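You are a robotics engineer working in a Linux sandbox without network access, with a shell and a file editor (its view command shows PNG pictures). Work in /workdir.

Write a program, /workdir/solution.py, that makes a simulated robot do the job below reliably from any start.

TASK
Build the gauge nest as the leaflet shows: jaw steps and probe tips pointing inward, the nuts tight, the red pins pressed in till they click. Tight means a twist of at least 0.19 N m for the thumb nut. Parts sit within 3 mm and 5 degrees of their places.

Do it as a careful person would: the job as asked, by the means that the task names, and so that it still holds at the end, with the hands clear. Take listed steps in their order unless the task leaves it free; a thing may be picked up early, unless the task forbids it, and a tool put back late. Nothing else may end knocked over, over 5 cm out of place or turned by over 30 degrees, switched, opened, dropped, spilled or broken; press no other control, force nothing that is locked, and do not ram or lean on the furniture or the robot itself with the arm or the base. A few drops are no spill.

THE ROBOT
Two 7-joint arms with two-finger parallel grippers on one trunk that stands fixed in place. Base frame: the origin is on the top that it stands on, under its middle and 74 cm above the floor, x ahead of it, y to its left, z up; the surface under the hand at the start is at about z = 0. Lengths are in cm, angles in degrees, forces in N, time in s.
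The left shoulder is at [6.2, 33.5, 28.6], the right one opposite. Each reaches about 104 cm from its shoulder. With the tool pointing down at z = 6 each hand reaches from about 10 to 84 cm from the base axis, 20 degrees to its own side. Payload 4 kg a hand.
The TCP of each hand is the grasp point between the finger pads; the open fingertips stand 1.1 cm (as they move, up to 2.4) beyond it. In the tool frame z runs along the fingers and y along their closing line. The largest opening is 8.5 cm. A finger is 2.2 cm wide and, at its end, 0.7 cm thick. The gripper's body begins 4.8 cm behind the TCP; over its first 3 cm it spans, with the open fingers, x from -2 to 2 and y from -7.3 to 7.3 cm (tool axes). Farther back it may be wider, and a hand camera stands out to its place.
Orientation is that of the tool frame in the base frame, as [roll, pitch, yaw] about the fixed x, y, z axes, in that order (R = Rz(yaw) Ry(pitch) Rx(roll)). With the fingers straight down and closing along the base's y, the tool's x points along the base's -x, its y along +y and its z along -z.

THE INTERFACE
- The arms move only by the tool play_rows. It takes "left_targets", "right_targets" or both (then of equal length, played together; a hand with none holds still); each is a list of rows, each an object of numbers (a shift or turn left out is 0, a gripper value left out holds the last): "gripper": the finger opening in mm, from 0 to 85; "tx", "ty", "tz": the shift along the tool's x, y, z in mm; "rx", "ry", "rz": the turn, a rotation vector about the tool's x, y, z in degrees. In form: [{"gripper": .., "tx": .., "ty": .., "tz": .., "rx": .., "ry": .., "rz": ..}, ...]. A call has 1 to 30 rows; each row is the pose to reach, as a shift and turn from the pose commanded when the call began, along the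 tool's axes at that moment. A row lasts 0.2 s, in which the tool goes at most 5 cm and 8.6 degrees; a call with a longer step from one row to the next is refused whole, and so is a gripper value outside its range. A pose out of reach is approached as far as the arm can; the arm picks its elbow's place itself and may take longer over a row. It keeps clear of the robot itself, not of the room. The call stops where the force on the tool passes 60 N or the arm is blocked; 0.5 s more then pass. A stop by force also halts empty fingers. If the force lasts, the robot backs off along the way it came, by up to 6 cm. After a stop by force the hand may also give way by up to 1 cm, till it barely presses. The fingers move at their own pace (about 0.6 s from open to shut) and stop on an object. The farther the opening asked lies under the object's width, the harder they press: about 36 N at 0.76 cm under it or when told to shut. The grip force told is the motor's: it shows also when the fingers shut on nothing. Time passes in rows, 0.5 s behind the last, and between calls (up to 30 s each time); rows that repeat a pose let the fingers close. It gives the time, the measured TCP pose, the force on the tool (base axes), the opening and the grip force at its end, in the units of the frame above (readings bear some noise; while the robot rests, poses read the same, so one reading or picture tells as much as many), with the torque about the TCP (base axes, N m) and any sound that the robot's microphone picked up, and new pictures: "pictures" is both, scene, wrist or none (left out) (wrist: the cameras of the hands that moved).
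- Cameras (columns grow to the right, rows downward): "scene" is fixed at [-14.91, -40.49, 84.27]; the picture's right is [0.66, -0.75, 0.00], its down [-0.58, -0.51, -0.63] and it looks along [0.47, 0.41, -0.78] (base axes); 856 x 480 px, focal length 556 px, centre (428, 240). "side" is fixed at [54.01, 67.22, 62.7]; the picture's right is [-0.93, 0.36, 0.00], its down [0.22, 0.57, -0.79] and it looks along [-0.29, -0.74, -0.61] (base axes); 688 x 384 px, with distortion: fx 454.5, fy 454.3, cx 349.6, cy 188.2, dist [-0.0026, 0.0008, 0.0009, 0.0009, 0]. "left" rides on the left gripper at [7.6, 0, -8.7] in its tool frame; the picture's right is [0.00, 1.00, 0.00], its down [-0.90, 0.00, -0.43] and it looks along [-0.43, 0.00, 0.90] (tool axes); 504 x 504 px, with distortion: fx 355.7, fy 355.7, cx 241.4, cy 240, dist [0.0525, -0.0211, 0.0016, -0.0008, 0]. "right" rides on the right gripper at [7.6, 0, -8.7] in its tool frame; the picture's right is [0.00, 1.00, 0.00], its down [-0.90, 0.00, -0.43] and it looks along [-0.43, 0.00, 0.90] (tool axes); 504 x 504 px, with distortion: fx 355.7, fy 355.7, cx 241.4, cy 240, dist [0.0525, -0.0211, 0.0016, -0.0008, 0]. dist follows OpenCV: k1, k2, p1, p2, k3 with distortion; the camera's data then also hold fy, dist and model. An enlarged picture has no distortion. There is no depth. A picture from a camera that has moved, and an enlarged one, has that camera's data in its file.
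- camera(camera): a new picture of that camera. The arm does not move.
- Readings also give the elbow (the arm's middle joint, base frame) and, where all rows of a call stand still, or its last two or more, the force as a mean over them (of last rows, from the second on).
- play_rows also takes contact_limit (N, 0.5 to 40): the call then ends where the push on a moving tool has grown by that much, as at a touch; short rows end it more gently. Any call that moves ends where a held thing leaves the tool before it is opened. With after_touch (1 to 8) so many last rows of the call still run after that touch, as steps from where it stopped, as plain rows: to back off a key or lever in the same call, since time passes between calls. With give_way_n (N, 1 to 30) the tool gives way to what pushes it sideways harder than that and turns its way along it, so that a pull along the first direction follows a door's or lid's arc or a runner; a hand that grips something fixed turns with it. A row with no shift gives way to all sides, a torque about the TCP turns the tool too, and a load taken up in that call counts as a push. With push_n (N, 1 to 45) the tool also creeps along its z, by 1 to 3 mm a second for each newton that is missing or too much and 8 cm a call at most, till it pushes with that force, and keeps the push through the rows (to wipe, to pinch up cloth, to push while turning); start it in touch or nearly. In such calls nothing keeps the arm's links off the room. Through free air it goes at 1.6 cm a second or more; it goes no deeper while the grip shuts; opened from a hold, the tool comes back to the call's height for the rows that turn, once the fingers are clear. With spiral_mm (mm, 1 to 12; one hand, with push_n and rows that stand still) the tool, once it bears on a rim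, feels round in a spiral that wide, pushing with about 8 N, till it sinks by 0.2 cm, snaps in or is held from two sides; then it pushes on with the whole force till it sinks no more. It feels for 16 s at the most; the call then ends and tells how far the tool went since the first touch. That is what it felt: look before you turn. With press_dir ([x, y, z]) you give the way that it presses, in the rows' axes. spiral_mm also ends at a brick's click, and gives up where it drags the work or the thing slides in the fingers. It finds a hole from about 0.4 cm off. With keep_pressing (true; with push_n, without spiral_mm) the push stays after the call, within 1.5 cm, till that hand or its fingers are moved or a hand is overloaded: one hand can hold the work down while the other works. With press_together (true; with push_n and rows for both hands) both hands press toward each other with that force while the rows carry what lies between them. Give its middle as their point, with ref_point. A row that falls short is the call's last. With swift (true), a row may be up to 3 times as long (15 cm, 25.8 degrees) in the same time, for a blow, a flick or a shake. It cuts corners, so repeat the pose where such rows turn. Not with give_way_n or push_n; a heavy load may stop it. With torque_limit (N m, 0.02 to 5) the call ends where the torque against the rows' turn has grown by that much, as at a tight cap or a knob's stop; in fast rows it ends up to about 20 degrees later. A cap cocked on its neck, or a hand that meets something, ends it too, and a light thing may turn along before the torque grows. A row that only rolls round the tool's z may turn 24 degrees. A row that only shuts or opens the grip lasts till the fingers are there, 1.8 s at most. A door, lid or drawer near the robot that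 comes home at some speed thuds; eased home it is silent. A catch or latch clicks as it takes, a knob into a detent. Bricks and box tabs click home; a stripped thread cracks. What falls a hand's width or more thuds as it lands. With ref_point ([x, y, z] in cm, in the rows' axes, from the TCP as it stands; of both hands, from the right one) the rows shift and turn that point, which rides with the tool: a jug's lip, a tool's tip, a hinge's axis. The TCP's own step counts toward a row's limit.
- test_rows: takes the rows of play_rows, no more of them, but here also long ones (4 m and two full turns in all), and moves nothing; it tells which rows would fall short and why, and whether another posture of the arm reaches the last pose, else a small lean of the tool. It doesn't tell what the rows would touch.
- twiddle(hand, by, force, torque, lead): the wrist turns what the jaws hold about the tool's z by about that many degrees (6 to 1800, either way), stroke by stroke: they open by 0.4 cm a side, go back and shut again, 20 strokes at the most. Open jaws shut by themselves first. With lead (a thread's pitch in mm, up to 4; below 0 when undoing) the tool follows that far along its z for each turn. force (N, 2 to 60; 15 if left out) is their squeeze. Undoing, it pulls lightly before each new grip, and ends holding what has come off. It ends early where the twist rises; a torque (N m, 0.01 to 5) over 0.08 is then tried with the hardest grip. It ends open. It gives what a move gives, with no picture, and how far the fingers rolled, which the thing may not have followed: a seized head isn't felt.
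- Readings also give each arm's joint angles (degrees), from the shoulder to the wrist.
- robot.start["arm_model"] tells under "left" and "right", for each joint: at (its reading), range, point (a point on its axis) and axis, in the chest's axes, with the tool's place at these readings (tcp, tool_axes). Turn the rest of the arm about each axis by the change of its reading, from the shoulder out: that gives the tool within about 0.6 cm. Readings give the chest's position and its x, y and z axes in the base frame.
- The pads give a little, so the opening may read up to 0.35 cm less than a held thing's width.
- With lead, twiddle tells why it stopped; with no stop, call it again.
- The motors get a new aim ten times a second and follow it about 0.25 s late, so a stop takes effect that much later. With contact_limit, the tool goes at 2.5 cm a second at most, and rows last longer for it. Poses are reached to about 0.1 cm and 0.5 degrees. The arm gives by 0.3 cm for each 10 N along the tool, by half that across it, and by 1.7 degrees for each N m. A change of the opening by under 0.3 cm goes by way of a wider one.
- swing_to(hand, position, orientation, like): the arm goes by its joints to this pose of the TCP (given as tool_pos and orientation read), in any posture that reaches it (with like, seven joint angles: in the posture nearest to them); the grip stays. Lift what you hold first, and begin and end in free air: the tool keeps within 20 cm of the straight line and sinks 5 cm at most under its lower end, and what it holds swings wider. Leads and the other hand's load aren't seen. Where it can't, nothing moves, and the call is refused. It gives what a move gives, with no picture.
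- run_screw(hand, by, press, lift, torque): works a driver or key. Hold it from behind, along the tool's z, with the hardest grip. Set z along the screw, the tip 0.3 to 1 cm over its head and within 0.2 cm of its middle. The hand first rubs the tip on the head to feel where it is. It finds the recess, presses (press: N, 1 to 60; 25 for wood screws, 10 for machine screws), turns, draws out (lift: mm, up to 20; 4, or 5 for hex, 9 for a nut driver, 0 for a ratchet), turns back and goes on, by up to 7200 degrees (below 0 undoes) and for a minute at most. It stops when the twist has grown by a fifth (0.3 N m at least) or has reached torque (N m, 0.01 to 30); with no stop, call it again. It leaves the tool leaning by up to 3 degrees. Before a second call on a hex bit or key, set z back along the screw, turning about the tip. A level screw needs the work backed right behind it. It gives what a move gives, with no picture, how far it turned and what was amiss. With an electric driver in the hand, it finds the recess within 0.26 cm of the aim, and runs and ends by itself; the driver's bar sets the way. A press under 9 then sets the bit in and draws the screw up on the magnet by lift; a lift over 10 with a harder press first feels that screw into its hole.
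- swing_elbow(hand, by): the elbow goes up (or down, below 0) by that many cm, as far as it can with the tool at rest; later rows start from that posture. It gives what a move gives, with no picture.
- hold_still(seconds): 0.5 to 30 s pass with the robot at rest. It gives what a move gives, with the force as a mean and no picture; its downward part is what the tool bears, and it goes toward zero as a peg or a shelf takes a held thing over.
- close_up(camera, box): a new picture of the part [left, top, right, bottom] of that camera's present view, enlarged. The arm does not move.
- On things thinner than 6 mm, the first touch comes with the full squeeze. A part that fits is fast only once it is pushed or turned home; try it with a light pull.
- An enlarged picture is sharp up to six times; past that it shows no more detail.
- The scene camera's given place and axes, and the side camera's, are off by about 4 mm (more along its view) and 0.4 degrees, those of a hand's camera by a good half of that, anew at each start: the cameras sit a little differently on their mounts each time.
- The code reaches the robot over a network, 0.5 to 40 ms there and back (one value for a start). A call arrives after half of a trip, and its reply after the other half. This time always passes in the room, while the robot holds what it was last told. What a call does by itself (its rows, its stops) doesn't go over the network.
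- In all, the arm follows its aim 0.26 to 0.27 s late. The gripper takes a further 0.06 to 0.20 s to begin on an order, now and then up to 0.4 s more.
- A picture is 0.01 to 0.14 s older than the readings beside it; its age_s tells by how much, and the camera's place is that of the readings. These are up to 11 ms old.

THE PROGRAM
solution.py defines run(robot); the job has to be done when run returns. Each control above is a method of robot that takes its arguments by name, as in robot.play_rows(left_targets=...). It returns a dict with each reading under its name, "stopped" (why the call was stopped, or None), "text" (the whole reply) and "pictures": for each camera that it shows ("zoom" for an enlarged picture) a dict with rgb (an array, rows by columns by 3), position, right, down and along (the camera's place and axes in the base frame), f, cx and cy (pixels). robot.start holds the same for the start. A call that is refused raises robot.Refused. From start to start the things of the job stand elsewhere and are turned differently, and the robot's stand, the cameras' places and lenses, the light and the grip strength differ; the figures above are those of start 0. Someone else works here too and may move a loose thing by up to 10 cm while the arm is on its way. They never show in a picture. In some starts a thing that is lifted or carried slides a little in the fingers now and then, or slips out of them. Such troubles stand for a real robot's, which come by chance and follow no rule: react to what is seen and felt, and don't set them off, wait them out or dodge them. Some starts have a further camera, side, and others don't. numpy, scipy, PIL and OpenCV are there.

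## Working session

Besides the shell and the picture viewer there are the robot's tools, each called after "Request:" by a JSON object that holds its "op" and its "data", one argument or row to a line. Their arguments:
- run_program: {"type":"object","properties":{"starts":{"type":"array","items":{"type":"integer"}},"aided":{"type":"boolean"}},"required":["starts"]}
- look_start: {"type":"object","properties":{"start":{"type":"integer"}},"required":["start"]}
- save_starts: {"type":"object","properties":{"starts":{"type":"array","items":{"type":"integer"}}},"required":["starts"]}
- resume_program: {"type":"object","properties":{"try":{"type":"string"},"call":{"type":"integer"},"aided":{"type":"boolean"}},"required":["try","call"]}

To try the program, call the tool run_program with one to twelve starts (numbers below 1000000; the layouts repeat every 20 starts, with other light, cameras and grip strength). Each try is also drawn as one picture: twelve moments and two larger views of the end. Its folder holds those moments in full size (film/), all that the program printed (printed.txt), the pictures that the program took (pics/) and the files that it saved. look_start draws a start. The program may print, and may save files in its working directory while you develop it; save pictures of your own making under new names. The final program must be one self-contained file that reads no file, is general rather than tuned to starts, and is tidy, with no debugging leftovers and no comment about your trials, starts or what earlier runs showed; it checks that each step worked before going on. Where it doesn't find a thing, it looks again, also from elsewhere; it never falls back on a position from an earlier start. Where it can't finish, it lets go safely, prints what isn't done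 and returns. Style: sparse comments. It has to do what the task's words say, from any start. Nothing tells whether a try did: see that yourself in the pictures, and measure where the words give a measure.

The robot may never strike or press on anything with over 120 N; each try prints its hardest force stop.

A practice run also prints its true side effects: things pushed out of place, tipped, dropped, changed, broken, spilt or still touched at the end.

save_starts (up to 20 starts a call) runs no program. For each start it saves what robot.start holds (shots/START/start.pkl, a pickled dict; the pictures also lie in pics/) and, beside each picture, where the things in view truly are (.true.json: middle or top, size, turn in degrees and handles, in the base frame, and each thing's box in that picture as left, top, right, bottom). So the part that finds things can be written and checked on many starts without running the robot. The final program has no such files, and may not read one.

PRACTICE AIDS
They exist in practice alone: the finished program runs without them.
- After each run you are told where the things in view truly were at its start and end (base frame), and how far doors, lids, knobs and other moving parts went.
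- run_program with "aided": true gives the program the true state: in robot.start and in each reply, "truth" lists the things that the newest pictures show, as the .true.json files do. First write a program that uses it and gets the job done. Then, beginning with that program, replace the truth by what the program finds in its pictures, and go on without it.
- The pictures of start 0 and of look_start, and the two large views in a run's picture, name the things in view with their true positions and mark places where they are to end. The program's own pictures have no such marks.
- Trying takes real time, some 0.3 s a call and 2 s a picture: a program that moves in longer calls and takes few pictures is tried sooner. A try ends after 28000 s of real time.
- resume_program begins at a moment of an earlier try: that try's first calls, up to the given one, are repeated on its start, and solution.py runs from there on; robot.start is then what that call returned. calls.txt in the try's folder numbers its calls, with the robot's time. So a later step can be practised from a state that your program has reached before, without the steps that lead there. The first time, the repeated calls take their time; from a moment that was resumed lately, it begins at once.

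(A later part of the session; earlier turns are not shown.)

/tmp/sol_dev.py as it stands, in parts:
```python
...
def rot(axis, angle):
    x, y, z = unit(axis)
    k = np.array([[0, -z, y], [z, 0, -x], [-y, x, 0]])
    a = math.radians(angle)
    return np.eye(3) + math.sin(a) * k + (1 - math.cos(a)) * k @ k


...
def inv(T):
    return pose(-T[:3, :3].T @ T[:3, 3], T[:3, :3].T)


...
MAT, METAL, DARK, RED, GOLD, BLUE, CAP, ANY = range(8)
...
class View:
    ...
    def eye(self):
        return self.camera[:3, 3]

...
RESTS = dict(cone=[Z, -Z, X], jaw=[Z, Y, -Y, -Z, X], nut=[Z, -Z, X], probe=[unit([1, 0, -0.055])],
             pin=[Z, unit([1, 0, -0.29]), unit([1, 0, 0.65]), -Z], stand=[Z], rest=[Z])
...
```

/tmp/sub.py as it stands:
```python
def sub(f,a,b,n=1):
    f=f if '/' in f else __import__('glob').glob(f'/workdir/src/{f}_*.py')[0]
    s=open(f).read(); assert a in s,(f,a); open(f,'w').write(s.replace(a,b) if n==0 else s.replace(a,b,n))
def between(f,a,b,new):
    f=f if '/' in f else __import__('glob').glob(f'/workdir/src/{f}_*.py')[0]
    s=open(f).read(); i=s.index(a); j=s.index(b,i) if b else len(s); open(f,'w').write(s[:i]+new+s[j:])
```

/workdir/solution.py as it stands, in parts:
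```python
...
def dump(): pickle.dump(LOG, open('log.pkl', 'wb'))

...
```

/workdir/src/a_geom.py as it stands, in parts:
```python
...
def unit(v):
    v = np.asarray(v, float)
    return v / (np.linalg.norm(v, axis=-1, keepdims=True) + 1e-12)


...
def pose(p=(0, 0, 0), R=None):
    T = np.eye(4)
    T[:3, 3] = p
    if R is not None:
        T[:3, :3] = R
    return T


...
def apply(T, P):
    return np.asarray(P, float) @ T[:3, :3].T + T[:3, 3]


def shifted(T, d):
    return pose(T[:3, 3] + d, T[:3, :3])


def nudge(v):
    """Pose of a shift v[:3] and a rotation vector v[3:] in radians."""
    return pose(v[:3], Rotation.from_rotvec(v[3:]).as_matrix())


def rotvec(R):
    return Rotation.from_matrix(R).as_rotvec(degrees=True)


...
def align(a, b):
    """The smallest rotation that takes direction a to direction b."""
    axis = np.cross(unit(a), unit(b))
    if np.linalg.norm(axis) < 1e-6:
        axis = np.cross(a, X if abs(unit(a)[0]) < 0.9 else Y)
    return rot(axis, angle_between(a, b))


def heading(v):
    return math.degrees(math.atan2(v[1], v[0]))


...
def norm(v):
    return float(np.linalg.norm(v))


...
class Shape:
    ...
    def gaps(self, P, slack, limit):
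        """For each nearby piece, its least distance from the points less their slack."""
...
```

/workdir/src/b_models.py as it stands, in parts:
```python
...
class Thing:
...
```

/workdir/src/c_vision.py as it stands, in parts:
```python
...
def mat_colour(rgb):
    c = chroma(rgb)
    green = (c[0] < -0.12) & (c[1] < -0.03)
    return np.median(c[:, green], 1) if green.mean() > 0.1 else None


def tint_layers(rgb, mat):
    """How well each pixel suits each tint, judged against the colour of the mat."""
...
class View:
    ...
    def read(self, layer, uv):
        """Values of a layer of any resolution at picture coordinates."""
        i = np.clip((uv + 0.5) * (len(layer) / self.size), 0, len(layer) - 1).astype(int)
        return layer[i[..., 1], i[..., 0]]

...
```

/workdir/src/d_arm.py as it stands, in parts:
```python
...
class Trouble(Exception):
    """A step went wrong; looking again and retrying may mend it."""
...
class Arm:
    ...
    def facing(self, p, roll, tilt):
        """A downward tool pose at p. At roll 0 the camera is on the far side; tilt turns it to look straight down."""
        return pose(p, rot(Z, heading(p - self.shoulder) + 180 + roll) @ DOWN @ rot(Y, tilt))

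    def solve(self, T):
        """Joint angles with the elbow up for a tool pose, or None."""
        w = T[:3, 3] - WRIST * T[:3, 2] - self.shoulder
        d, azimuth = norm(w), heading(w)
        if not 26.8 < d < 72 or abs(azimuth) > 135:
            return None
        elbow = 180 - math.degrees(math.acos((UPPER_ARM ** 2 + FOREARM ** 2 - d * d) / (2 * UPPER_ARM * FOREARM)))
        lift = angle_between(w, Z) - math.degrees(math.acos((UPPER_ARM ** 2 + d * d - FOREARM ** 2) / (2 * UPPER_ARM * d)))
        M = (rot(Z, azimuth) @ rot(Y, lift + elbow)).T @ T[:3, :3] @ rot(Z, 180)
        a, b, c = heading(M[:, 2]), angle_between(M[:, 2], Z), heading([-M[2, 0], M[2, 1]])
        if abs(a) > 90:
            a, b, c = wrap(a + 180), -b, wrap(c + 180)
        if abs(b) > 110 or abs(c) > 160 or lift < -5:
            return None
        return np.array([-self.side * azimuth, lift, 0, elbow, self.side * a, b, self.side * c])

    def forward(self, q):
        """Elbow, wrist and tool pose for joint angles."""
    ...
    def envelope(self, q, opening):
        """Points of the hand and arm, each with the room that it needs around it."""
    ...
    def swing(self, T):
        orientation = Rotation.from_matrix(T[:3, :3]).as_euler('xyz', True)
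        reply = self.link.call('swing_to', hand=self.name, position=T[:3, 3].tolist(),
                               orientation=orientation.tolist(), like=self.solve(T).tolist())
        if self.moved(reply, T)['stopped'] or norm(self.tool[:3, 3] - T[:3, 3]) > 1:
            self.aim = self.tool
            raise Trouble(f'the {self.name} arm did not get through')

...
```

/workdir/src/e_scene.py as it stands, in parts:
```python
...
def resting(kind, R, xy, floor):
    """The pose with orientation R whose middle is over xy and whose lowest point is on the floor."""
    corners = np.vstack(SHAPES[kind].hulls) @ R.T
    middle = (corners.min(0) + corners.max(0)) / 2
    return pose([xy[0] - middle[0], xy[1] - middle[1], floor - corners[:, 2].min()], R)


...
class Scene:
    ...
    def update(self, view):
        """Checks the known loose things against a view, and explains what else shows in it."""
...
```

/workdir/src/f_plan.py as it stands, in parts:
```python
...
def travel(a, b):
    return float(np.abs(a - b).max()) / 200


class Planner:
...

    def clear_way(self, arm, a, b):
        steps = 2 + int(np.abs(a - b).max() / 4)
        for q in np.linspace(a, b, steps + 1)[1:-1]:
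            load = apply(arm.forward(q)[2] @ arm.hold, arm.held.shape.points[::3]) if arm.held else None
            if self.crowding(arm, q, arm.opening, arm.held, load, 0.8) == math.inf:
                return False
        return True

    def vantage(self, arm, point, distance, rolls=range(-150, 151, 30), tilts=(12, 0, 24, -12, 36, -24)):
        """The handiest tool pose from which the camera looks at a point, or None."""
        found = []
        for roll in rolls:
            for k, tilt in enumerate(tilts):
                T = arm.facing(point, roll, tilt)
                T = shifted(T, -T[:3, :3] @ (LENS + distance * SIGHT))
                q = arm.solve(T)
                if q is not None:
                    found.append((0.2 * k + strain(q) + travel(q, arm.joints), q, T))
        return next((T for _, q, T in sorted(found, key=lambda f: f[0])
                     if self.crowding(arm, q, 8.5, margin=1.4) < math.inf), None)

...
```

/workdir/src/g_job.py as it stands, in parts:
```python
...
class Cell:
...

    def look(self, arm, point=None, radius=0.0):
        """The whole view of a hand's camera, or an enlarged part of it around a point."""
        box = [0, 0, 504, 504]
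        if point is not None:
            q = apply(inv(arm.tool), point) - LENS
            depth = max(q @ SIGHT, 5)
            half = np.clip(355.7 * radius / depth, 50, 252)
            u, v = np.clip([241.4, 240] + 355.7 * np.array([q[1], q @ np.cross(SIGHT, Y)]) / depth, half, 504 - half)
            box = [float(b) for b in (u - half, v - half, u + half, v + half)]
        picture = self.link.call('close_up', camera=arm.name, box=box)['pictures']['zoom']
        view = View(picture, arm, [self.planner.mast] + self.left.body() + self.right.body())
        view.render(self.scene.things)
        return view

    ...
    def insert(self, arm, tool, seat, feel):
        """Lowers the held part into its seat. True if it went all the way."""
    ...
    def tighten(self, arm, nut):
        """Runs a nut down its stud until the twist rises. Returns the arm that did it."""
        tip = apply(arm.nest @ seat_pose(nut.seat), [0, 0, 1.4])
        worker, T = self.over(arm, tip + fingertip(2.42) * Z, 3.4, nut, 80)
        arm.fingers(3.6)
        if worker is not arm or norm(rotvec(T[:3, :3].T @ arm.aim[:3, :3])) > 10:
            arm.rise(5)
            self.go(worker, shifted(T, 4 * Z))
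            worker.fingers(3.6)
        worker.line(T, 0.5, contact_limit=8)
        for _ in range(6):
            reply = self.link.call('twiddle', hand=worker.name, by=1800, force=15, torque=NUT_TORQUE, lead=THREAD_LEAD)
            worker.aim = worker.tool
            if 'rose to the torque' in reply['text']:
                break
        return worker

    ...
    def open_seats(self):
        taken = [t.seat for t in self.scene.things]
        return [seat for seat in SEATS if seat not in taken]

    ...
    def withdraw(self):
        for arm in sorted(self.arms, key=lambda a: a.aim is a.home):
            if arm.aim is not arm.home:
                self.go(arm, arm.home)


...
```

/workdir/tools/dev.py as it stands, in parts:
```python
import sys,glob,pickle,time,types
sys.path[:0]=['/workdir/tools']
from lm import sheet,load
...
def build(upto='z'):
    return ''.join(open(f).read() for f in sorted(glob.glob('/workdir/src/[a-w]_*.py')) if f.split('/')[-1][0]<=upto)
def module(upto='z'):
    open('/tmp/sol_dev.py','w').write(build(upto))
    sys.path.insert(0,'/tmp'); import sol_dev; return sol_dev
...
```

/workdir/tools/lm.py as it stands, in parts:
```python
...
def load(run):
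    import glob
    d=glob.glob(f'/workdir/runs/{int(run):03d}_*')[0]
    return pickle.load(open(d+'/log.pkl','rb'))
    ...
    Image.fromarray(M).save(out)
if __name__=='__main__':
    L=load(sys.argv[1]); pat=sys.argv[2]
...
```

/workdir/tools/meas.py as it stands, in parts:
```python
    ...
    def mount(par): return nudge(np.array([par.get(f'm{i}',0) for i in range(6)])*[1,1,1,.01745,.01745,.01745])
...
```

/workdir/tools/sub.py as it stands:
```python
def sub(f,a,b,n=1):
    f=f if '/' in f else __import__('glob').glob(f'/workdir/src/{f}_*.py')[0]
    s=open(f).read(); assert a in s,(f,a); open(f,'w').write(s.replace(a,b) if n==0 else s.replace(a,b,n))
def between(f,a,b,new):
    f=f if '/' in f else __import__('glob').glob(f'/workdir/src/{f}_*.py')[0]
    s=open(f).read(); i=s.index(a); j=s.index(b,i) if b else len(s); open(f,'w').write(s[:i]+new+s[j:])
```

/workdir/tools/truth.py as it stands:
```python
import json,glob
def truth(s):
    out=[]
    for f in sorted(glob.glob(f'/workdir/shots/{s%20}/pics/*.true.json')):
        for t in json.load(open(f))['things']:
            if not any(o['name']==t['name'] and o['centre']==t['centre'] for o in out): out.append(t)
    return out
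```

View /workdir/start0/pics/000_scene.png

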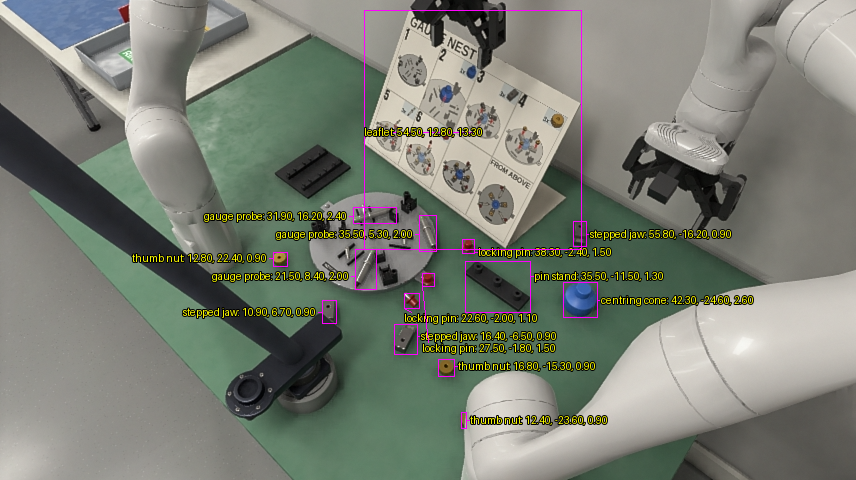

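```bash
cd /workdir; cat > src/x_dev.py <<'EOF'


# ================================================================ development only
import pickle, time, traceback
DEV = dict(skip_tighten=False, stop_after=None, overlay=True)
_log, _calls, _views = [], [], []
_state = dict(t=0.0, depth=0, cpu=time.process_time())


def _r(v, n=2):
    return np.round(np.asarray(v, float), n).tolist()


def _say(*a):
    line = '%6.1f #%d ' % (_state['t'], len(_calls)) + '  ' * _state['depth'] + ' '.join(str(x) for x in a)
    _log.append(line)
    if _state.get('echo'):
        print(line)


def _desc(x):
    if isinstance(x, Thing):
        return f'{x.kind}{_r(x.middle)}z{_r(x.T[:3, 2], 2)}x{_r(x.T[:3, 0], 2)}s{x.score:.2f}'
    if isinstance(x, Arm):
        return x.name
    if isinstance(x, Grasp):
        return f'G({x.arm.name} {_desc(x.tool)} w{x.width} o{x.opening:.1f})'
    if isinstance(x, Seat):
        return f'{x.kind}{x.index}'
    if isinstance(x, np.ndarray) and x.shape == (4, 4):
        return f'P{_r(x[:3, 3])}z{_r(x[:3, 2])}y{heading(x[:3, 1]):.0f}'
    if isinstance(x, np.ndarray):
        return str(_r(x))
    if isinstance(x, (list, tuple)):
        return '[' + ' '.join(_desc(y) for y in x[:6]) + ']'
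    if isinstance(x, View):
        return f'V{getattr(x, "n", "?")}'
    if isinstance(x, float):
        return '%.2f' % x
    return str(x)


def _trace(cls, name, after=None, enter=True):
    if not hasattr(cls, name):
        return
    f = getattr(cls, name)

    def g(self, *a, **k):
        c = time.process_time()
        if enter:
            _say(name, *[_desc(x) for x in a])
        _state['depth'] += 1
        try:
            out = f(self, *a, **k)
        except Trouble as e:
            if not getattr(e, 'told', 0):
                e.told = 1
                _say('!! TROUBLE', e)
            raise
        finally:
            _state['depth'] -= 1
        extra = after(self, out, *a) if after else ''
        if out is not None or extra or not enter:
            _say('<-', name, *([] if enter else [_desc(x) for x in a[:1]]), _desc(out), extra, 'cpu%.1f' % (time.process_time() - c))
        return out
    setattr(cls, name, g)


class _Spy:
    def __init__(self, robot):
        self.robot, self.start, self.Refused = robot, robot.start, robot.Refused
        self.first = {k: v for k, v in robot.start.items() if k != 'pictures'}

    def __getattr__(self, name):
        def call(**k):
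            try:
                r = getattr(self.robot, name)(**k)
            except self.Refused as e:
                _calls.append((name, k, str(e)))
                _say('REFUSED', name, e)
                raise
            _calls.append((name, k, r))
            _state['t'] = r.get('t', _state['t'])
            if name != 'close_up':
                h = k.get('hand') or ('left' if 'left_targets' in k else 'right')
                opts = {a: b for a, b in k.items() if a in ('contact_limit', 'push_n', 'spiral_mm', 'by', 'torque')}
                rows = k.get(h + '_targets')
                notes = [l for l in r['text'].split('\n') if not l.startswith(('t:', 'left_', 'right_', 'chest', 'picture'))]
                _say('.', name, h, len(rows) if rows else '', opts or '', _r(r[h + '_tool_pos']), 'F', _r(r[h + '_wrist_force'], 1),
                     'w', r[h + '_gripper_width'], ' | '.join(notes)[:400])
            return r
        return call


_look = Cell.look


def _look2(self, arm, *a, **k):
    v = _look(self, arm, *a, **k)
    v.n = len(_calls)
    _say('look', arm.name, 'V%d' % v.n, 'f%.0f' % v.f)
    return v


Cell.look = _look2
_things = lambda sc: '; '.join(_desc(t) for t in sc.things if t.seat is None)
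for _n in ('go', 'scan', 'search', 'approach', 'pick', 'deliver', 'set_down', 'insert', 'release', 'tighten', 'confirm', 'recover',
           'step', 'withdraw', 'press', 'inspect', 'nudge_free', 'verify', 'shove'):
    _trace(Cell, _n)
_trace(Cell, 'survey', lambda c, o: _things(c.scene))
_trace(Cell, 'calibrate', lambda c, o, arm, *a: f'mount {_r(arm.mount[:3, 3])} {_r(rotvec(arm.mount[:3, :3]))} nest {_desc(arm.nest)} {heading(arm.nest[:3, 0]):.2f}')
_trace(Cell, 'measure_hold', lambda c, o, arm: f'hold {_r(arm.hold[:3, 3], 3)} z{_r(arm.hold[:3, 2], 3)} x{_r(arm.hold[:3, 0], 3)}', False)
_trace(Planner, 'grasp', None, False)
_trace(Scene, 'examine', None, False)
_trace(Scene, 'add', None, False)
_trace(Scene, 'forget', None, False)
if DEV['skip_tighten']:
    Cell.tighten = lambda self, arm, nut: arm
_run = run


def run(robot):
    spy = _Spy(robot)
    try:
        _run(spy)
    except Exception:
        if not _state.get('offline'):
            print(traceback.format_exc()[-1500:])
            _say(traceback.format_exc())
        else:
            raise
    finally:
        if not _state.get('offline'):
            _say('cpu total %.0f' % (time.process_time() - _state['cpu']))
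            open('log.txt', 'w').write('\n'.join(_log) + '\n')
            pickle.dump((spy.first, _calls), open('calls.pkl', 'wb'))
EOF
cat > tools/mk.py <<'EOF'
import sys,re; sys.path[:0]=['/workdir/tools']
from dev import build
src=build()
if 'final' not in sys.argv:
    dev=open('/workdir/src/x_dev.py').read()
    if 'skip' in sys.argv: dev=dev.replace('skip_tighten=False','skip_tighten=True')
    src+=dev
open('/workdir/solution.py','w').write(src); compile(src,'s','exec'); print(len(src.split('\n')),'lines')
EOF
python tools/mk.py; python -c "import pyflakes" ; python -m pyflakes solution.py 2>&1 | head; cat runs/010_start7/calls.txt | head -5; ls runs/010_start7 runs/008_start7; python - <<'EOF'
import pickle
d=pickle.load(open('/workdir/shots/0/start.pkl','rb'))
print(d.keys()); print(d['text'][:1500])
EOF
```

```text
1665 lines
python3.13: No module named pyflakes
1 1.3 s play_rows
2 8.6 s swing_to
3 9.3 s play_rows
4 10.1 s play_rows
5 10.8 s play_rows
runs/008_start7:
calls.txt
film
film.png
log.pkl
pics
printed.txt
solution.py

runs/010_start7:
calls.txt
e.txt
film
film.png
pics
printed.txt
solution.py
dict_keys(['stopped', 'text', 't', 'left_tool_pos', 'left_orientation', 'left_wrist_force', 'left_moment', 'left_gripper_width', 'left_grasp_force', 'left_joint angles', 'left_elbow', 'right_tool_pos', 'right_orientation', 'right_wrist_force', 'right_moment', 'right_gripper_width', 'right_grasp_force', 'right_joint angles', 'right_elbow', 'chest position', 'chest axes', 'pictures', 'arm_model'])
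t: 0.0
left_tool_pos: [45.38, 7.38, 36.17]
left_orientation: [-180.0, 0.0, -179.9]
left_wrist_force: [0.3, -0.1, -0.2]
left_moment: [0.01, -0.02, -0.01]
left_gripper_width: 8.49
left_grasp_force: 0.0
left_joint angles: [20.3, 23.2, -20.6, 68.8, 8.0, 89.4, 140.5]
left_elbow: [21.47, 27.83, 67.74]
right_tool_pos: [45.09, -30.33, 27.83]
right_orientation: [180.0, 0.0, -180.0]
right_wrist_force: [0.0, -0.7, -0.1]
right_moment: [0.0, 0.0, -0.02]
right_gripper_width: 8.51
right_grasp_force: 0.1
right_joint angles: [-46.5, 40.5, -88.8, 95.2, 40.7, 85.2, 134.0]
right_elbow: [23.85, -53.32, 60.72]
chest position: [-0.0, -0.01, 28.58]
chest axes: [[1.0, 0.0004, 0.0], [-0.0004, 1.0, 0.0], [0.0, 0.0, 1.0]]Traceback (most recent call last):
  File "<string>", line 1, in <module>
    import pyflakes
ModuleNotFoundError: No module named 'pyflakes'
```

```bash
cd /workdir; python - <<'EOF'
import sys; sys.path[:0]=['tools']
from truth import truth
for t in truth(0): print({k:v for k,v in t.items() if k!='box'})
for s in range(20):
    T=truth(s)
    print(s,len(T),[ (t['name'].split()[-1],t['centre'],t['tilt']) for t in T if (t['tilt']>3 and t['name']!='leaflet' and 'probe' not in t['name']) or ('probe' in t['name'] and abs(t['centre'][2]-0.65)>0.2)])
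EOF
```

```text
{'name': 'centring cone', 'centre': [42.3, -24.6, 2.6], 'size': [5.4, 5.4, 5.2], 'yaw': 179.0, 'tilt': 0, 'foot_top_z': [0.0, 5.2]}
{'name': 'stepped jaw', 'centre': [10.9, 6.7, 0.9], 'size': [4.8, 2.0, 1.8], 'yaw': 46.0, 'tilt': 0, 'foot_top_z': [0.0, 1.8]}
{'name': 'gauge probe', 'centre': [35.5, 5.3, 2.0], 'size': [8.8, 1.7, 1.7], 'yaw': 60.0, 'tilt': 10, 'foot_top_z': [0.7, 3.2]}
{'name': 'stepped jaw', 'centre': [55.8, -16.2, 0.9], 'size': [4.8, 2.0, 1.8], 'yaw': 33.0, 'tilt': 0, 'foot_top_z': [0.0, 1.8]}
{'name': 'gauge probe', 'centre': [31.9, 16.2, 2.4], 'size': [8.8, 1.7, 1.7], 'yaw': 154.0, 'tilt': 0, 'foot_top_z': [1.6, 3.3]}
{'name': 'stepped jaw', 'centre': [16.4, -6.5, 0.9], 'size': [4.8, 2.0, 1.8], 'yaw': -162.0, 'tilt': 0, 'foot_top_z': [0.0, 1.8]}
{'name': 'gauge probe', 'centre': [21.5, 8.4, 2.0], 'size': [8.8, 1.7, 1.7], 'yaw': 22.0, 'tilt': 3, 'foot_top_z': [0.9, 3.1]}
{'name': 'thumb nut', 'centre': [12.8, 22.4, 0.9], 'size': [2.5, 2.4, 1.7], 'yaw': 26.0, 'tilt': 0, 'foot_top_z': [0.0, 1.7]}
{'name': 'locking pin', 'centre': [22.6, -2.0, 1.1], 'size': [2.2, 2.2, 3.0], 'yaw': 176.0, 'tilt': 105, 'foot_top_z': [-0.5, 2.7]}
{'name': 'thumb nut', 'centre': [16.8, -15.3, 0.9], 'size': [2.5, 2.4, 1.7], 'yaw': -75.0, 'tilt': 0, 'foot_top_z': [0.0, 1.7]}
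{'name': 'locking pin', 'centre': [38.3, -2.4, 1.5], 'size': [2.2, 2.2, 3.0], 'yaw': 128.0, 'tilt': 0, 'foot_top_z': [0.0, 3.0]}
{'name': 'thumb nut', 'centre': [12.4, -23.6, 0.9], 'size': [2.5, 2.4, 1.7], 'yaw': 26.0, 'tilt': 0, 'foot_top_z': [0.0, 1.7]}
{'name': 'locking pin', 'centre': [27.5, -1.8, 1.5], 'size': [2.2, 2.2, 3.0], 'yaw': 3.0, 'tilt': 0, 'foot_top_z': [0.0, 3.0]}
{'name': 'leaflet', 'centre': [54.5, 12.8, 13.3], 'size': [42.0, 19.3, 26.5], 'yaw': -94.0, 'tilt': 0, 'foot_top_z': [0.0, 26.5]}
{'name': 'pin stand', 'centre': [35.5, -11.5, 1.3], 'size': [12.4, 3.6, 2.5], 'yaw': -90.0, 'tilt': 0, 'foot_top_z': [0.0, 2.5]}
0 15 [('probe', [35.5, 5.3, 2.0], 10), ('probe', [31.9, 16.2, 2.4], 0), ('probe', [21.5, 8.4, 2.0], 3), ('pin', [22.6, -2.0, 1.1], 105)]
1 16 [('pin', [50.6, 4.3, 1.1], 105), ('rest', [41.0, 33.0, 1.3], 0)]
2 15 [('probe', [43.7, 28.3, 1.2], 20), ('probe', [30.0, 16.8, 1.4], 132), ('probe', [45.3, 8.1, 1.5], 93), ('pin', [50.5, -0.5, 1.5], 129)]
3 16 [('probe', [44.6, -1.8, 1.1], 71), ('probe', [45.3, 38.5, 1.4], 16), ('rest', [38.7, 33.3, 1.3], 0)]
4 16 [('probe', [39.2, 9.9, 2.0], 3), ('probe', [31.1, 14.4, 2.2], 5), ('rest', [38.0, 41.5, 1.3], 0)]
5 16 [('probe', [23.1, 13.9, 2.0], 81), ('rest', [38.0, 41.5, 1.3], 0)]
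6 16 [('probe', [40.3, 1.1, 2.0], 13), ('probe', [43.8, 13.3, 1.8], 164), ('pin', [32.3, -17.4, 1.1], 105), ('rest', [38.0, 31.5, 1.3], 0)]
7 16 [('probe', [18.2, 17.9, 1.2], 71), ('rest', [38.0, 41.5, 1.3], 0)]
8 16 [('probe', [33.7, 0.6, 2.0], 10), ('rest', [39.0, 28.1, 1.3], 0)]
9 16 [('rest', [38.0, 21.5, 1.3], 0)]
10 16 [('probe', [39.3, 9.7, 2.0], 10), ('rest', [37.2, 26.9, 1.3], 0)]
11 16 [('probe', [34.0, 11.2, 2.1], 11), ('rest', [40.0, 31.1, 1.3], 0)]
12 16 [('probe', [32.9, 4.2, 2.0], 99), ('rest', [33.0, 39.0, 1.3], 0)]
13 16 [('probe', [30.3, 15.0, 2.0], 73), ('probe', [45.2, 13.7, 1.5], 33), ('rest', [38.0, 41.5, 1.3], 0)]
14 16 [('probe', [22.4, 19.3, 2.2], 5), ('probe', [41.5, 13.1, 2.0], 10), ('rest', [38.0, 41.5, 1.3], 0)]
15 16 [('probe', [24.3, 14.6, 2.1], 5), ('probe', [37.4, 12.4, 2.0], 153), ('rest', [38.0, 36.5, 1.3], 0)]
16 16 [('probe', [36.7, 9.5, 2.0], 10), ('probe', [42.1, 43.3, 0.9], 9), ('rest', [33.3, 37.8, 1.3], 0)]
17 16 [('probe', [25.2, 22.3, 2.0], 170), ('rest', [38.0, 41.5, 1.3], 0)]
18 16 [('rest', [40.8, 17.1, 1.3], 0)]
19 16 [('probe', [24.8, 4.4, 2.0], 117), ('probe', [20.4, 11.6, 2.0], 3), ('rest', [33.0, 31.5, 1.3], 0)]
```

Request:
{"op": "run_program", "data": {
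  "starts": [7]
}}

```text
start 7: the program ran to its end; ended at 6 s after 3 calls; force stops 0; side effects: none; picture: runs/011_start7/film.png
truly, at the start (base frame, cm): centring cone middle [27.3, -12.4, 2.6], turned -83.0 degrees; stepped jaw middle [52.3, -11.4, 0.9], turned -160.0 degrees; gauge probe middle [18.2, 17.9, 1.2], turned -18.0 degrees; stepped jaw middle [9.7, -3.7, 0.9], turned 82.0 degrees; gauge probe middle [25.4, 35.0, 0.8], turned 171.0 degrees; stepped jaw middle [19.9, 1.3, 0.9], turned -12.0 degrees; gauge probe middle [39.2, 32.1, 0.8], turned 125.0 degrees; thumb nut middle [40.3, 5.4, 0.9], turned 24.0 degrees; locking pin middle [26.7, 1.4, 1.5], turned -126.0 degrees; thumb nut middle [53.0, -23.1, 0.9], turned 43.0 degrees; locking pin middle [44.5, -3.2, 1.5], turned -164.0 degrees; thumb nut middle [37.8, -22.8, 0.9], turned -158.0 degrees; locking pin middle [22.9, 7.7, 1.5], turned -123.0 degrees; leaflet middle [59.2, 14.4, 13.3], turned -85.0 degrees; pin stand middle [40.5, -6.5, 1.3], turned -90.0 degrees; probe rest middle [38.0, 41.5, 1.3], turned -90.0 degrees
truly, at the end (base frame, cm): centring cone middle [27.3, -12.4, 2.6], turned -83.0 degrees; stepped jaw middle [52.3, -11.4, 0.9], turned -160.0 degrees; gauge probe middle [18.2, 17.9, 1.2], turned -18.0 degrees; stepped jaw middle [9.7, -3.7, 0.9], turned 82.0 degrees; gauge probe middle [25.4, 35.0, 0.8], turned 171.0 degrees; stepped jaw middle [19.9, 1.3, 0.9], turned -12.0 degrees; gauge probe middle [39.2, 32.1, 0.8], turned 125.0 degrees; thumb nut middle [40.3, 5.4, 0.9], turned 24.0 degrees; locking pin middle [26.7, 1.4, 1.5], turned -126.0 degrees; thumb nut middle [53.0, -23.1, 0.9], turned 43.0 degrees; locking pin middle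 [44.5, -3.2, 1.5], turned -164.0 degrees; thumb nut middle [37.8, -22.8, 0.9], turned -158.0 degrees; locking pin middle [22.9, 7.7, 1.5], turned -123.0 degrees; leaflet middle [59.2, 14.4, 13.3], turned -85.0 degrees; probe rest middle [38.0, 41.5, 1.3], turned -90.0 degrees; pin stand middle [40.5, -6.5, 1.3], turned -90.0 degrees
Stopped: a pose is out of reach
Not done: cone 1, jaw 1, jaw 2, jaw 3, nut 1, nut 2, nut 3, probe 1, probe 2, probe 3, pin 1, pin 2, pin 3
```

```bash
cd /workdir; cat runs/011_start7/log.txt; python - <<'EOF'
import sys; sys.path[:0]=['tools']
from dev import *
S=module(); globals().update({k:v for k,v in vars(S).items() if not k.startswith('__')})
d=pickle.load(open('shots/7/start.pkl','rb'))
c=Cell(types.SimpleNamespace(start=d))
for a in c.arms:
    print(a.name,a.solve(a.home))
    for p,r,t in SURVEY[a.name]: print(p,a.solve(a.facing(np.array(p,float),r,t)))
EOF
sed -n 1,200p tools/survey009.py | tail -40
```

```text
   0.0 #0 survey
   0.8 #1   . play_rows right 1  [36.7, -8.28, 35.2] F [1.2, 0.1, 0.5] w 8.5 right joints allow a turn about the tool's z of: [320.0, -40.0]
   1.5 #2   . play_rows left 1  [39.59, 23.44, 34.39] F [0.0, -0.3, -0.3] w 8.53 left joints allow a turn about the tool's z of: [80.0, -330.0]
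   1.5 #2   go left P[36.0, 42.0, 30.0]z[0.17, 0.05, -0.98]y-73
   1.5 #2     go right P[34.0, -38.0, 30.0]z[0.11, 0.13, -0.98]y-40
   5.5 #3       . swing_to right   [33.97, -38.0, 29.97] F [0.9, -0.4, 0.1] w 8.5 
   5.5 #3     !! TROUBLE a pose is out of reach
   5.5 #3 cpu total 0
left [-31.08979425  -2.60930253   0.         111.51999452 -10.12048815
  67.89413804  73.19718584]
(36, 42, 30) None
(34, 12, 30) [ 28.67331674   3.97899943   0.         104.82018582 -10.03085349
  67.76459744  71.72177578]
(22, 4, 28) [ 6.11134182e+01  1.82927478e+00  0.00000000e+00  1.10335489e+02
 -2.07441182e-11  6.28352366e+01  2.20415669e-10]
right [-20.368174    -4.86309982   0.         113.56578982 -10.13776301
  68.19902597  73.7620232 ]
(40, -16, 32) [ 2.65650512e+01 -1.87379308e-01  0.00000000e+00  1.06471099e+02
 -3.70401930e-11  5.87162808e+01  1.37375063e-10]
(24, -8, 28) [5.42461127e+01 8.11947582e+00 0.00000000e+00 1.03618103e+02
 2.45376620e-11 7.62624215e+01 1.63776262e-10]
(34, -34, 30) [ -2.04540849  -2.50931095   0.         110.52177761  -0.
  71.98753334  20.        ]
    s.swing(h, np.array(target) - R @ (np.array([7.6, 0, -8.7]) + np.array([-.43, 0, .9028]) * dist), R)
X.look = look

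def show(s, h, tag):
    r = s.r
    extra = [l for l in r['text'].split('\n') if not l.startswith(('left_', 'right_', 't:', 'chest'))]
    print(tag, 't', r['t'], r[h+'_tool_pos'], r[h+'_orientation'], 'F', r[h+'_wrist_force'], 'M', r[h+'_moment'], 'w', r[h+'_gripper_width'], r[h+'_grasp_force'], extra)
X.show = show
def fine(s, h, p, R, n=4, step=2, **kw):
    out = []
    for k in range(n):
        rows = s.rows(h, p, R, step)
        s.play(h, rows + rows[-1:], **kw)
        p1, R1 = s.pose(h); e = p1 - p
        out.append((np.round(e, 2).tolist(), round(float(np.linalg.norm(Rot.from_matrix(R1 @ R.T).as_rotvec(degrees=True))), 2)))
        if np.linalg.norm(e) < .025 or s.r['stopped']: break
    print('  fine', out)
X.fine = fine
def down(s, h, d, lim=6, step=.5):
    n = math.ceil(abs(d) / step)
    s.play(h, [{'tz': 10 * d * k / n} for k in range(1, n + 1)], **({'contact_limit': lim} if lim else {}))
X.down = down
def run(robot):
    x = X(robot)
    for h in ('left', 'right'):
        p, R = x.pose(h)
        x.move(h, [min(p[0], 42), p[1], max(p[2], 31)], R, fix=0)
    def go(h, px, py, z, rel, tilt):
        s = 1 if h == 'left' else -1
        az = math.degrees(math.atan2(py - 33 * s, px - 6))
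        x.swing(h, [px, py, z], Rz(az + 180 + rel) @ DOWN @ Ry(tilt))
    def snap(h, tag): x.shot(h, [0, 0, 504, 504], tag)
    go('right', 38, -42, 32, 60, 10); snap('right', 'R0')
    go('left', 34, 10, 30, -60, 10); snap('left', 'L0')
    go('left', 26, 0, 28, 0, 10); snap('left', 'L1')
    go('left', 36, 42, 30, 0, 10); snap('left', 'L2')
    go('right', 40, -18, 32, 0, 15); snap('right', 'R1')
    go('right', 24, -14, 28, 0, -10); snap('right', 'R2')
    go('right', 30, -38, 28, 0, -10); snap('right', 'R3')
    dump()
```

```bash
cd /workdir; export OMP_NUM_THREADS=1 OPENBLAS_NUM_THREADS=1; python - <<'EOF'
import sys; sys.path[:0]=['tools']
from sub import *
sub('d','or lift < -5','or lift < -20')
EOF
cat > tools/mock.py <<'EOF'
"""Kinematic dry run of the planner with true places."""
import sys; sys.path[:0]=['/workdir/tools']
from dev import *
import numpy as np, json
src=build()+open('/workdir/src/x_dev.py').read()
open('/tmp/sol_mock.py','w').write(src); sys.path.insert(0,'/tmp'); import sol_mock as S
from sol_mock import *
PL={}
def plate_of(s):
    return json.load(open('/workdir/tools/plates.json'))[str(s%20)]
def things_of(s):
    out=[]
    for t in truth(s):
        k=t['name'].split()[-1]; c=np.array(t['centre'],float); R=rot(Z,t['yaw'])
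        if k=='leaflet': T=pose(c,R)@pose([0,-9.65,-13.3])
        elif k=='probe': R=rot(Z,t['yaw']+180)@rot(Y,90); T=pose(c,R)
        elif k=='jaw': T=resting(k,rot(Z,t['yaw']+180),c,0)
        elif k=='pin' and t['tilt']>5: T=resting(k,R@align(RESTS['pin'][1 if t['tilt']<115 else 2],Z),c,0)
        else: T=resting(k,R,c,0)
        out.append(Thing(k,T))
    return out
class Fake:
    class Refused(Exception): pass
    def __init__(s,n): s.start=pickle.load(open(f'/workdir/shots/{n}/start.pkl','rb')); s.r=dict(s.start); s.r['text']=''; s.r.pop('pictures')
    def put(s,h,T,q=None):
        a=s.cell.left if h=='left' else s.cell.right
        if q is None: q=a.solve(T)
        s.r=dict(s.r); s.r[h+'_tool_pos']=T[:3,3].tolist(); s.r[h+'_orientation']=Rotation.from_matrix(T[:3,:3]).as_euler('xyz',True).tolist()
        if q is not None: s.r['t']+=.8+abs(np.array(s.r[h+'_joint angles'])-q).max()/25; s.r[h+'_joint angles']=list(q)
        return s.r
    def swing_to(s,hand,position,orientation,like): return s.put(hand,pose(position,Rotation.from_euler('xyz',orientation,True).as_matrix()),np.array(like))
    def twiddle(s,**k): return dict(s.r,text='rose to the torque')
    def play_rows(s,**k):
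        h='left' if 'left_targets' in k else 'right'; a=s.cell.left if h=='left' else s.cell.right; r=k[h+'_targets'][-1]
        if 'gripper' in r: s.r=dict(s.r); s.r[h+'_gripper_width']=max(r['gripper']/10,s.want if r['gripper']==0 else 0)
        v=np.array([r.get(n,0) for n in('tx','ty','tz','rx','ry','rz')],float)
        return s.put(h,a.aim@nudge(np.r_[v[:3]/10,np.radians(v[3:])]))
def dry(n,echo=False):
    f=Fake(n); S._log.clear(); S._state['echo']=echo; c=Cell(S._Spy(f)); f.cell=c
    p=plate_of(n); sc=c.scene
    def lay(views):
        sc.plate=Thing('plate',pose([p[0],p[1],0],rot(Z,p[2]))); sc.things=[sc.plate]+things_of(n); sc.table=np.array([[-8,-60],[72,-60],[72,60],[-8,60]],float); return True
    class V:
        def __init__(s,arm): s.arm=arm
        def render(s,t): pass
        def judge(s,*a): return 1,1,1
    sc.lay_out=lay; sc.update=lambda v,*a:None; sc.examine=lambda *a:True; sc.follow=lambda *a:True
    c.look=lambda arm,*a,**k:V(arm); S.fit=lambda thing,T,*a,**k:T
    ap=c.approach
    def approach(*a):
        g=ap(*a)
        if g: f.want=g.width
        return g
    c.approach=approach
    t=time.process_time()
    try: c.build(); c.withdraw()
    except Trouble as e: print('FATAL',e)
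    L=S._log
    print(n,'open',len(c.open_seats()),'picks',sum(' pick ' in l and '<-' not in l for l in L),'troubles',sum('TROUBLE' in l for l in L),'sim %.0f cpu %.0f'%(f.r['t'],time.process_time()-t),flush=True)
    open(f'/tmp/mock{n}.txt','w').write('\n'.join(L))
if __name__=='__main__':
    for n in sys.argv[1:]: dry(int(n))
EOF
python - <<'EOF'
import sys; sys.path[:0]=['/workdir/tools']
from dev import *
import numpy as np, json, cv2
S=module(); globals().update({k:v for k,v in vars(S).items() if not k.startswith('__')})
# rough plate centres from the scene pictures
out={}
for s in range(20):
    d=pickle.load(open(f'/workdir/shots/{s}/start.pkl','rb'))
    arm=types.SimpleNamespace(mount=np.eye(4),mat=None)
    p=d['pictures']['scene']; rgb=p['rgb'].astype(np.float32); like=tint_layers(rgb,mat_colour(rgb))
    C=pose(p['position'],np.c_[p['right'],p['down'],p['along']])
    P=np.stack(np.meshgrid(np.arange(0,70,.25),np.arange(-30,50,.25),[1.0]),-1)[:,:,0]
    q=apply(inv(C),P); uv=(q[...,:2]/q[...,2:]*p['f']+[p['cx'],p['cy']]).astype(np.float32)
    m=1-2*cv2.remap(like[MAT],uv,None,cv2.INTER_LINEAR)
    x,y=np.meshgrid(*[np.arange(-60,61)*.25]*2); r=np.hypot(x,y)
    k=((r<12.2)*(r>9.5)*1.-(r>12.2)*(r<14.5)*1.).astype(np.float32)
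    r=cv2.filter2D(m,-1,k); r[:,:100]=-1e9; r[:,145:]=-1e9; c=P.reshape(-1,3)[r.argmax()]; out[s]=[c[0],c[1],0]
print(out); json.dump(out,open('/workdir/tools/plates.json','w'))
EOF
timeout 500 python tools/mock.py 7 2>&1 | tail -20
```

```text
{0: [np.float64(28.75), np.float64(12.25), 0], 1: [np.float64(32.5), np.float64(7.5), 0], 2: [np.float64(33.25), np.float64(1.5), 0], 3: [np.float64(33.5), np.float64(9.75), 0], 4: [np.float64(32.75), np.float64(18.25), 0], 5: [np.float64(32.75), np.float64(18.0), 0], 6: [np.float64(33.75), np.float64(8.75), 0], 7: [np.float64(32.75), np.float64(19.0), 0], 8: [np.float64(33.5), np.float64(7.5), 0], 9: [np.float64(33.75), np.float64(-1.25), 0], 10: [np.float64(34.0), np.float64(3.25), 0], 11: [np.float64(33.75), np.float64(7.5), 0], 12: [np.float64(27.75), np.float64(12.0), 0], 13: [np.float64(32.75), np.float64(17.75), 0], 14: [np.float64(34.0), np.float64(19.25), 0], 15: [np.float64(34.0), np.float64(12.0), 0], 16: [np.float64(29.0), np.float64(14.0), 0], 17: [np.float64(32.0), np.float64(19.75), 0], 18: [np.float64(32.75), np.float64(-2.75), 0], 19: [np.float64(28.5), np.float64(9.5), 0]}
FATAL no free way for the right arm
7 open 13 picks 0 troubles 1 sim 35 cpu 0
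```

```bash
cd /workdir; cat /tmp/mock7.txt | cut -c1-200
```

```text
   0.0 #0 survey
   1.5 #1   . play_rows right 1  [36.7, -8.27, 35.2] F [-0.3, 0.3, -0.4] w 8.5 
   1.5 #2   . play_rows left 1  [39.58, 23.46, 34.39] F [-0.6, -0.8, 0.6] w 8.53 
   1.5 #2   go left P[36.0, 42.0, 30.0]z[0.17, 0.05, -0.98]y-73
   1.5 #2     go right P[34.0, -38.0, 30.0]z[0.11, 0.13, -0.98]y-40
   5.0 #3       . swing_to right   [34.0, -38.0, 30.0] F [-0.3, 0.3, -0.4] w 8.5 
  10.8 #4     . swing_to left   [36.0, 42.0, 30.0] F [-0.6, -0.8, 0.6] w 8.53 
  10.8 #4   go left P[34.0, 12.0, 30.0]z[-0.02, -0.17, -0.98]y173
  14.4 #5     . swing_to left   [34.0, 12.0, 30.0] F [-0.6, -0.8, 0.6] w 8.53 
  14.4 #5   go left P[22.0, 4.0, 28.0]z[0.04, -0.08, -1.0]y-151
  18.1 #6     . swing_to left   [22.0, 4.0, 28.0] F [-0.6, -0.8, 0.6] w 8.53 
  18.1 #6   go right P[40.0, -16.0, 32.0]z[0.23, 0.12, -0.97]y-63
  18.1 #6     go left P[34.0, 44.0, 30.0]z[0.14, -0.11, -0.98]y-129
  22.6 #7       . swing_to left   [34.0, 44.0, 30.0] F [-0.6, -0.8, 0.6] w 8.53 
  26.4 #8     . swing_to right   [40.0, -16.0, 32.0] F [-0.3, 0.3, -0.4] w 8.5 
  26.4 #8   go right P[24.0, -8.0, 28.0]z[-0.08, -0.11, -0.99]y-36
  28.3 #9     . swing_to right   [24.0, -8.0, 28.0] F [-0.3, 0.3, -0.4] w 8.5 
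  28.3 #9   go right P[34.0, -34.0, 30.0]z[0.0, 0.0, -1.0]y-72
  31.3 #10     . swing_to right   [34.0, -34.0, 30.0] F [-0.3, 0.3, -0.4] w 8.5 
  31.3 #10   calibrate right [<__main__.dry.<locals>.V object at 0x7f21a1ce3a80> <__main__.dry.<locals>.V object at 0x7f21a1ce3bb0> <__main__.dry.<locals>.V object at 0x7f21a15216d0>]
  31.3 #10     go right P[30.63, 17.36, 15.95]z[0.32, 0.25, -0.91]y-52
  35.0 #11       . swing_to right   [30.63, 17.36, 15.95] F [-0.3, 0.3, -0.4] w 8.5 
  35.0 #11     go right P[32.27, 22.52, 9.72]z[0.03, -0.21, -0.98]y8
  35.0 #11       !! TROUBLE no free way for the right arm
```

```bash
cd /workdir; export OMP_NUM_THREADS=1 OPENBLAS_NUM_THREADS=1; python - <<'EOF'
import sys; sys.path[:0]=['tools']
from sub import *
sub('f','''    def vantage(self''','''    def exits(self, arm, T, q):
        """Clear ways from a pose to more open ones: up, then in toward the shoulder."""
        yield [], q
        inward = unit((arm.shoulder - T[:3, 3]) * [1, 1, 0])
        for up, back in ((3, 0), (7, 0), (12, 0), (20, 0), (7, 8), (14, 16), (22, 26)):
            poses = [shifted(T, 3 * Z)] * (back > 0) + [shifted(T, up * Z + back * inward)]
            qs = [arm.solve(P) for P in poses]
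            if all(b is not None for b in qs) and self.clear_way(arm, qs[0], qs[-1], True):
                yield poses, qs[-1]

    def route(self, arm, T):
        """The poses through which an arm swings to T without a touch, or None."""
        q = arm.solve(T)
        if q is None:
            return None
        if self.clear_way(arm, arm.joints, q):
            return [T]
        starts, ends = list(self.exits(arm, arm.aim, arm.joints)), list(self.exits(arm, T, q))
        ways = [(travel(arm.joints, a) + travel(a, b) + travel(b, q) + 0.1 * len(out + back), a, b, out + back[::-1])
                for out, a in starts for back, b in ends]
        return next((way + [T] for _, a, b, way in sorted(ways, key=lambda w: w[0]) if self.clear_way(arm, a, b)), None)

    def vantage(self''')
sub('f','''    def clear_way(self, arm, a, b):
        steps = 2 + int(np.abs(a - b).max() / 4)
        for q in np.linspace(a, b, steps + 1)[1:-1]:''','''    def clear_way(self, arm, a, b, ends=False):
        postures = np.linspace(a, b, 3 + int(np.abs(a - b).max() / 3))
        for q in postures if ends else postures[1:-1]:''')
between('g','''        q = arm.solve(T)
        if q is None:
            raise Trouble('a pose is out of reach')''','''    def look(self''','''        near = norm(T[:3, 3] - arm.aim[:3, 3]) < 4 and norm(rotvec(T[:3, :3].T @ arm.aim[:3, :3])) < 15
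        way = [T] if near and arm.solve(T) is not None else self.planner.route(arm, T)
        if way is None:
            raise Trouble(f'no free way for the {arm.name} arm')
        for P in way:
            arm.swing(P)

''')
EOF
timeout 500 python tools/mock.py 7 2>&1 | tail -20;  cat /tmp/mock7.txt | cut -c1-170 | grep -v ' \. ' | sed -n 10,70p
```

```text
FATAL no free way for the right arm
7 open 13 picks 0 troubles 1 sim 35 cpu 1
  31.3 #10   calibrate right [<__main__.dry.<locals>.V object at 0x7ff024efbce0> <__main__.dry.<locals>.V object at 0x7ff024efbe10> <__main__.dry.<locals>.V object at 0x7
  31.3 #10     go right P[30.63, 17.36, 15.95]z[0.32, 0.25, -0.91]y-52
  35.0 #11     go right P[32.27, 22.52, 9.72]z[0.03, -0.21, -0.98]y8
  35.0 #11       !! TROUBLE no free way for the right arm
```

```bash
cd /workdir; export OMP_NUM_THREADS=1 OPENBLAS_NUM_THREADS=1; cat > /tmp/d1.py <<'EOF'
import sys; sys.path[:0]=['/workdir/tools']
import mock; from mock import *
r=Planner.route
def route(self,arm,T):
    w=r(self,arm,T)
    if w is None:
        for q in (arm.joints,arm.solve(T)):
            P,sl=arm.envelope(q,arm.opening); print(np.round(q),arm.forward(q)[2][:3,3],arm.aim[:3,3])
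            for t in self.fixed[arm]+self.scene.things:
                g=self.gaps(P,sl,[t])
                if g: print(t.kind,np.round(min(g),2))
        print([ (len(a),np.round(b)) for a,b in self.exits(arm,arm.aim,arm.joints)])
        print([ (len(a),np.round(b)) for a,b in self.exits(arm,T,arm.solve(T))])
    return w
Planner.route=route
dry(7)
EOF
python /tmp/d1.py
```

```text
[ 71.  31.   0. 100.  26.  31. -53.] [30.63180389 17.35828083 15.95123627] [30.63180389 17.35828083 15.95123627]
robot 23.76
robot 15.94
leaflet 20.08
[68. 61.  0. 46.  6. 84. 29.] [32.26929407 22.51944183  9.72230885] [30.63180389 17.35828083 15.95123627]
robot 20.22
robot 1.76
robot 13.49
robot 1.46
plate 7.22
leaflet 13.71
[(0, array([ 71.,  31.,   0., 100.,  26.,  31., -53.])), (1, array([ 71.,  28.,   0.,  98.,  23.,  35., -50.])), (1, array([ 71.,  25.,   0.,  95.,  20.,  42., -46.])), (1, array([ 71.,  22.,   0.,  89.,  17.,  50., -42.])), (1, array([ 71.,  19.,   0.,  78.,  15.,  63., -38.])), (2, array([ 73.,  16.,   0., 109.,  22.,  37., -51.])), (2, array([ 75.,   1.,   0., 113.,  19.,  49., -47.])), (2, array([ 80., -16.,   0., 111.,  17.,  68., -47.]))]
[(0, array([68., 61.,  0., 46.,  6., 84., 29.])), (1, array([68., 60.,  0., 43.,  6., 88., 29.])), (1, array([68., 58.,  0., 39.,  6., 93., 30.])), (1, array([ 68.,  58.,   0.,  31.,   6., 102.,  31.]))]
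FATAL no free way for the right arm
7 open 13 picks 0 troubles 1 sim 35 cpu 1
```

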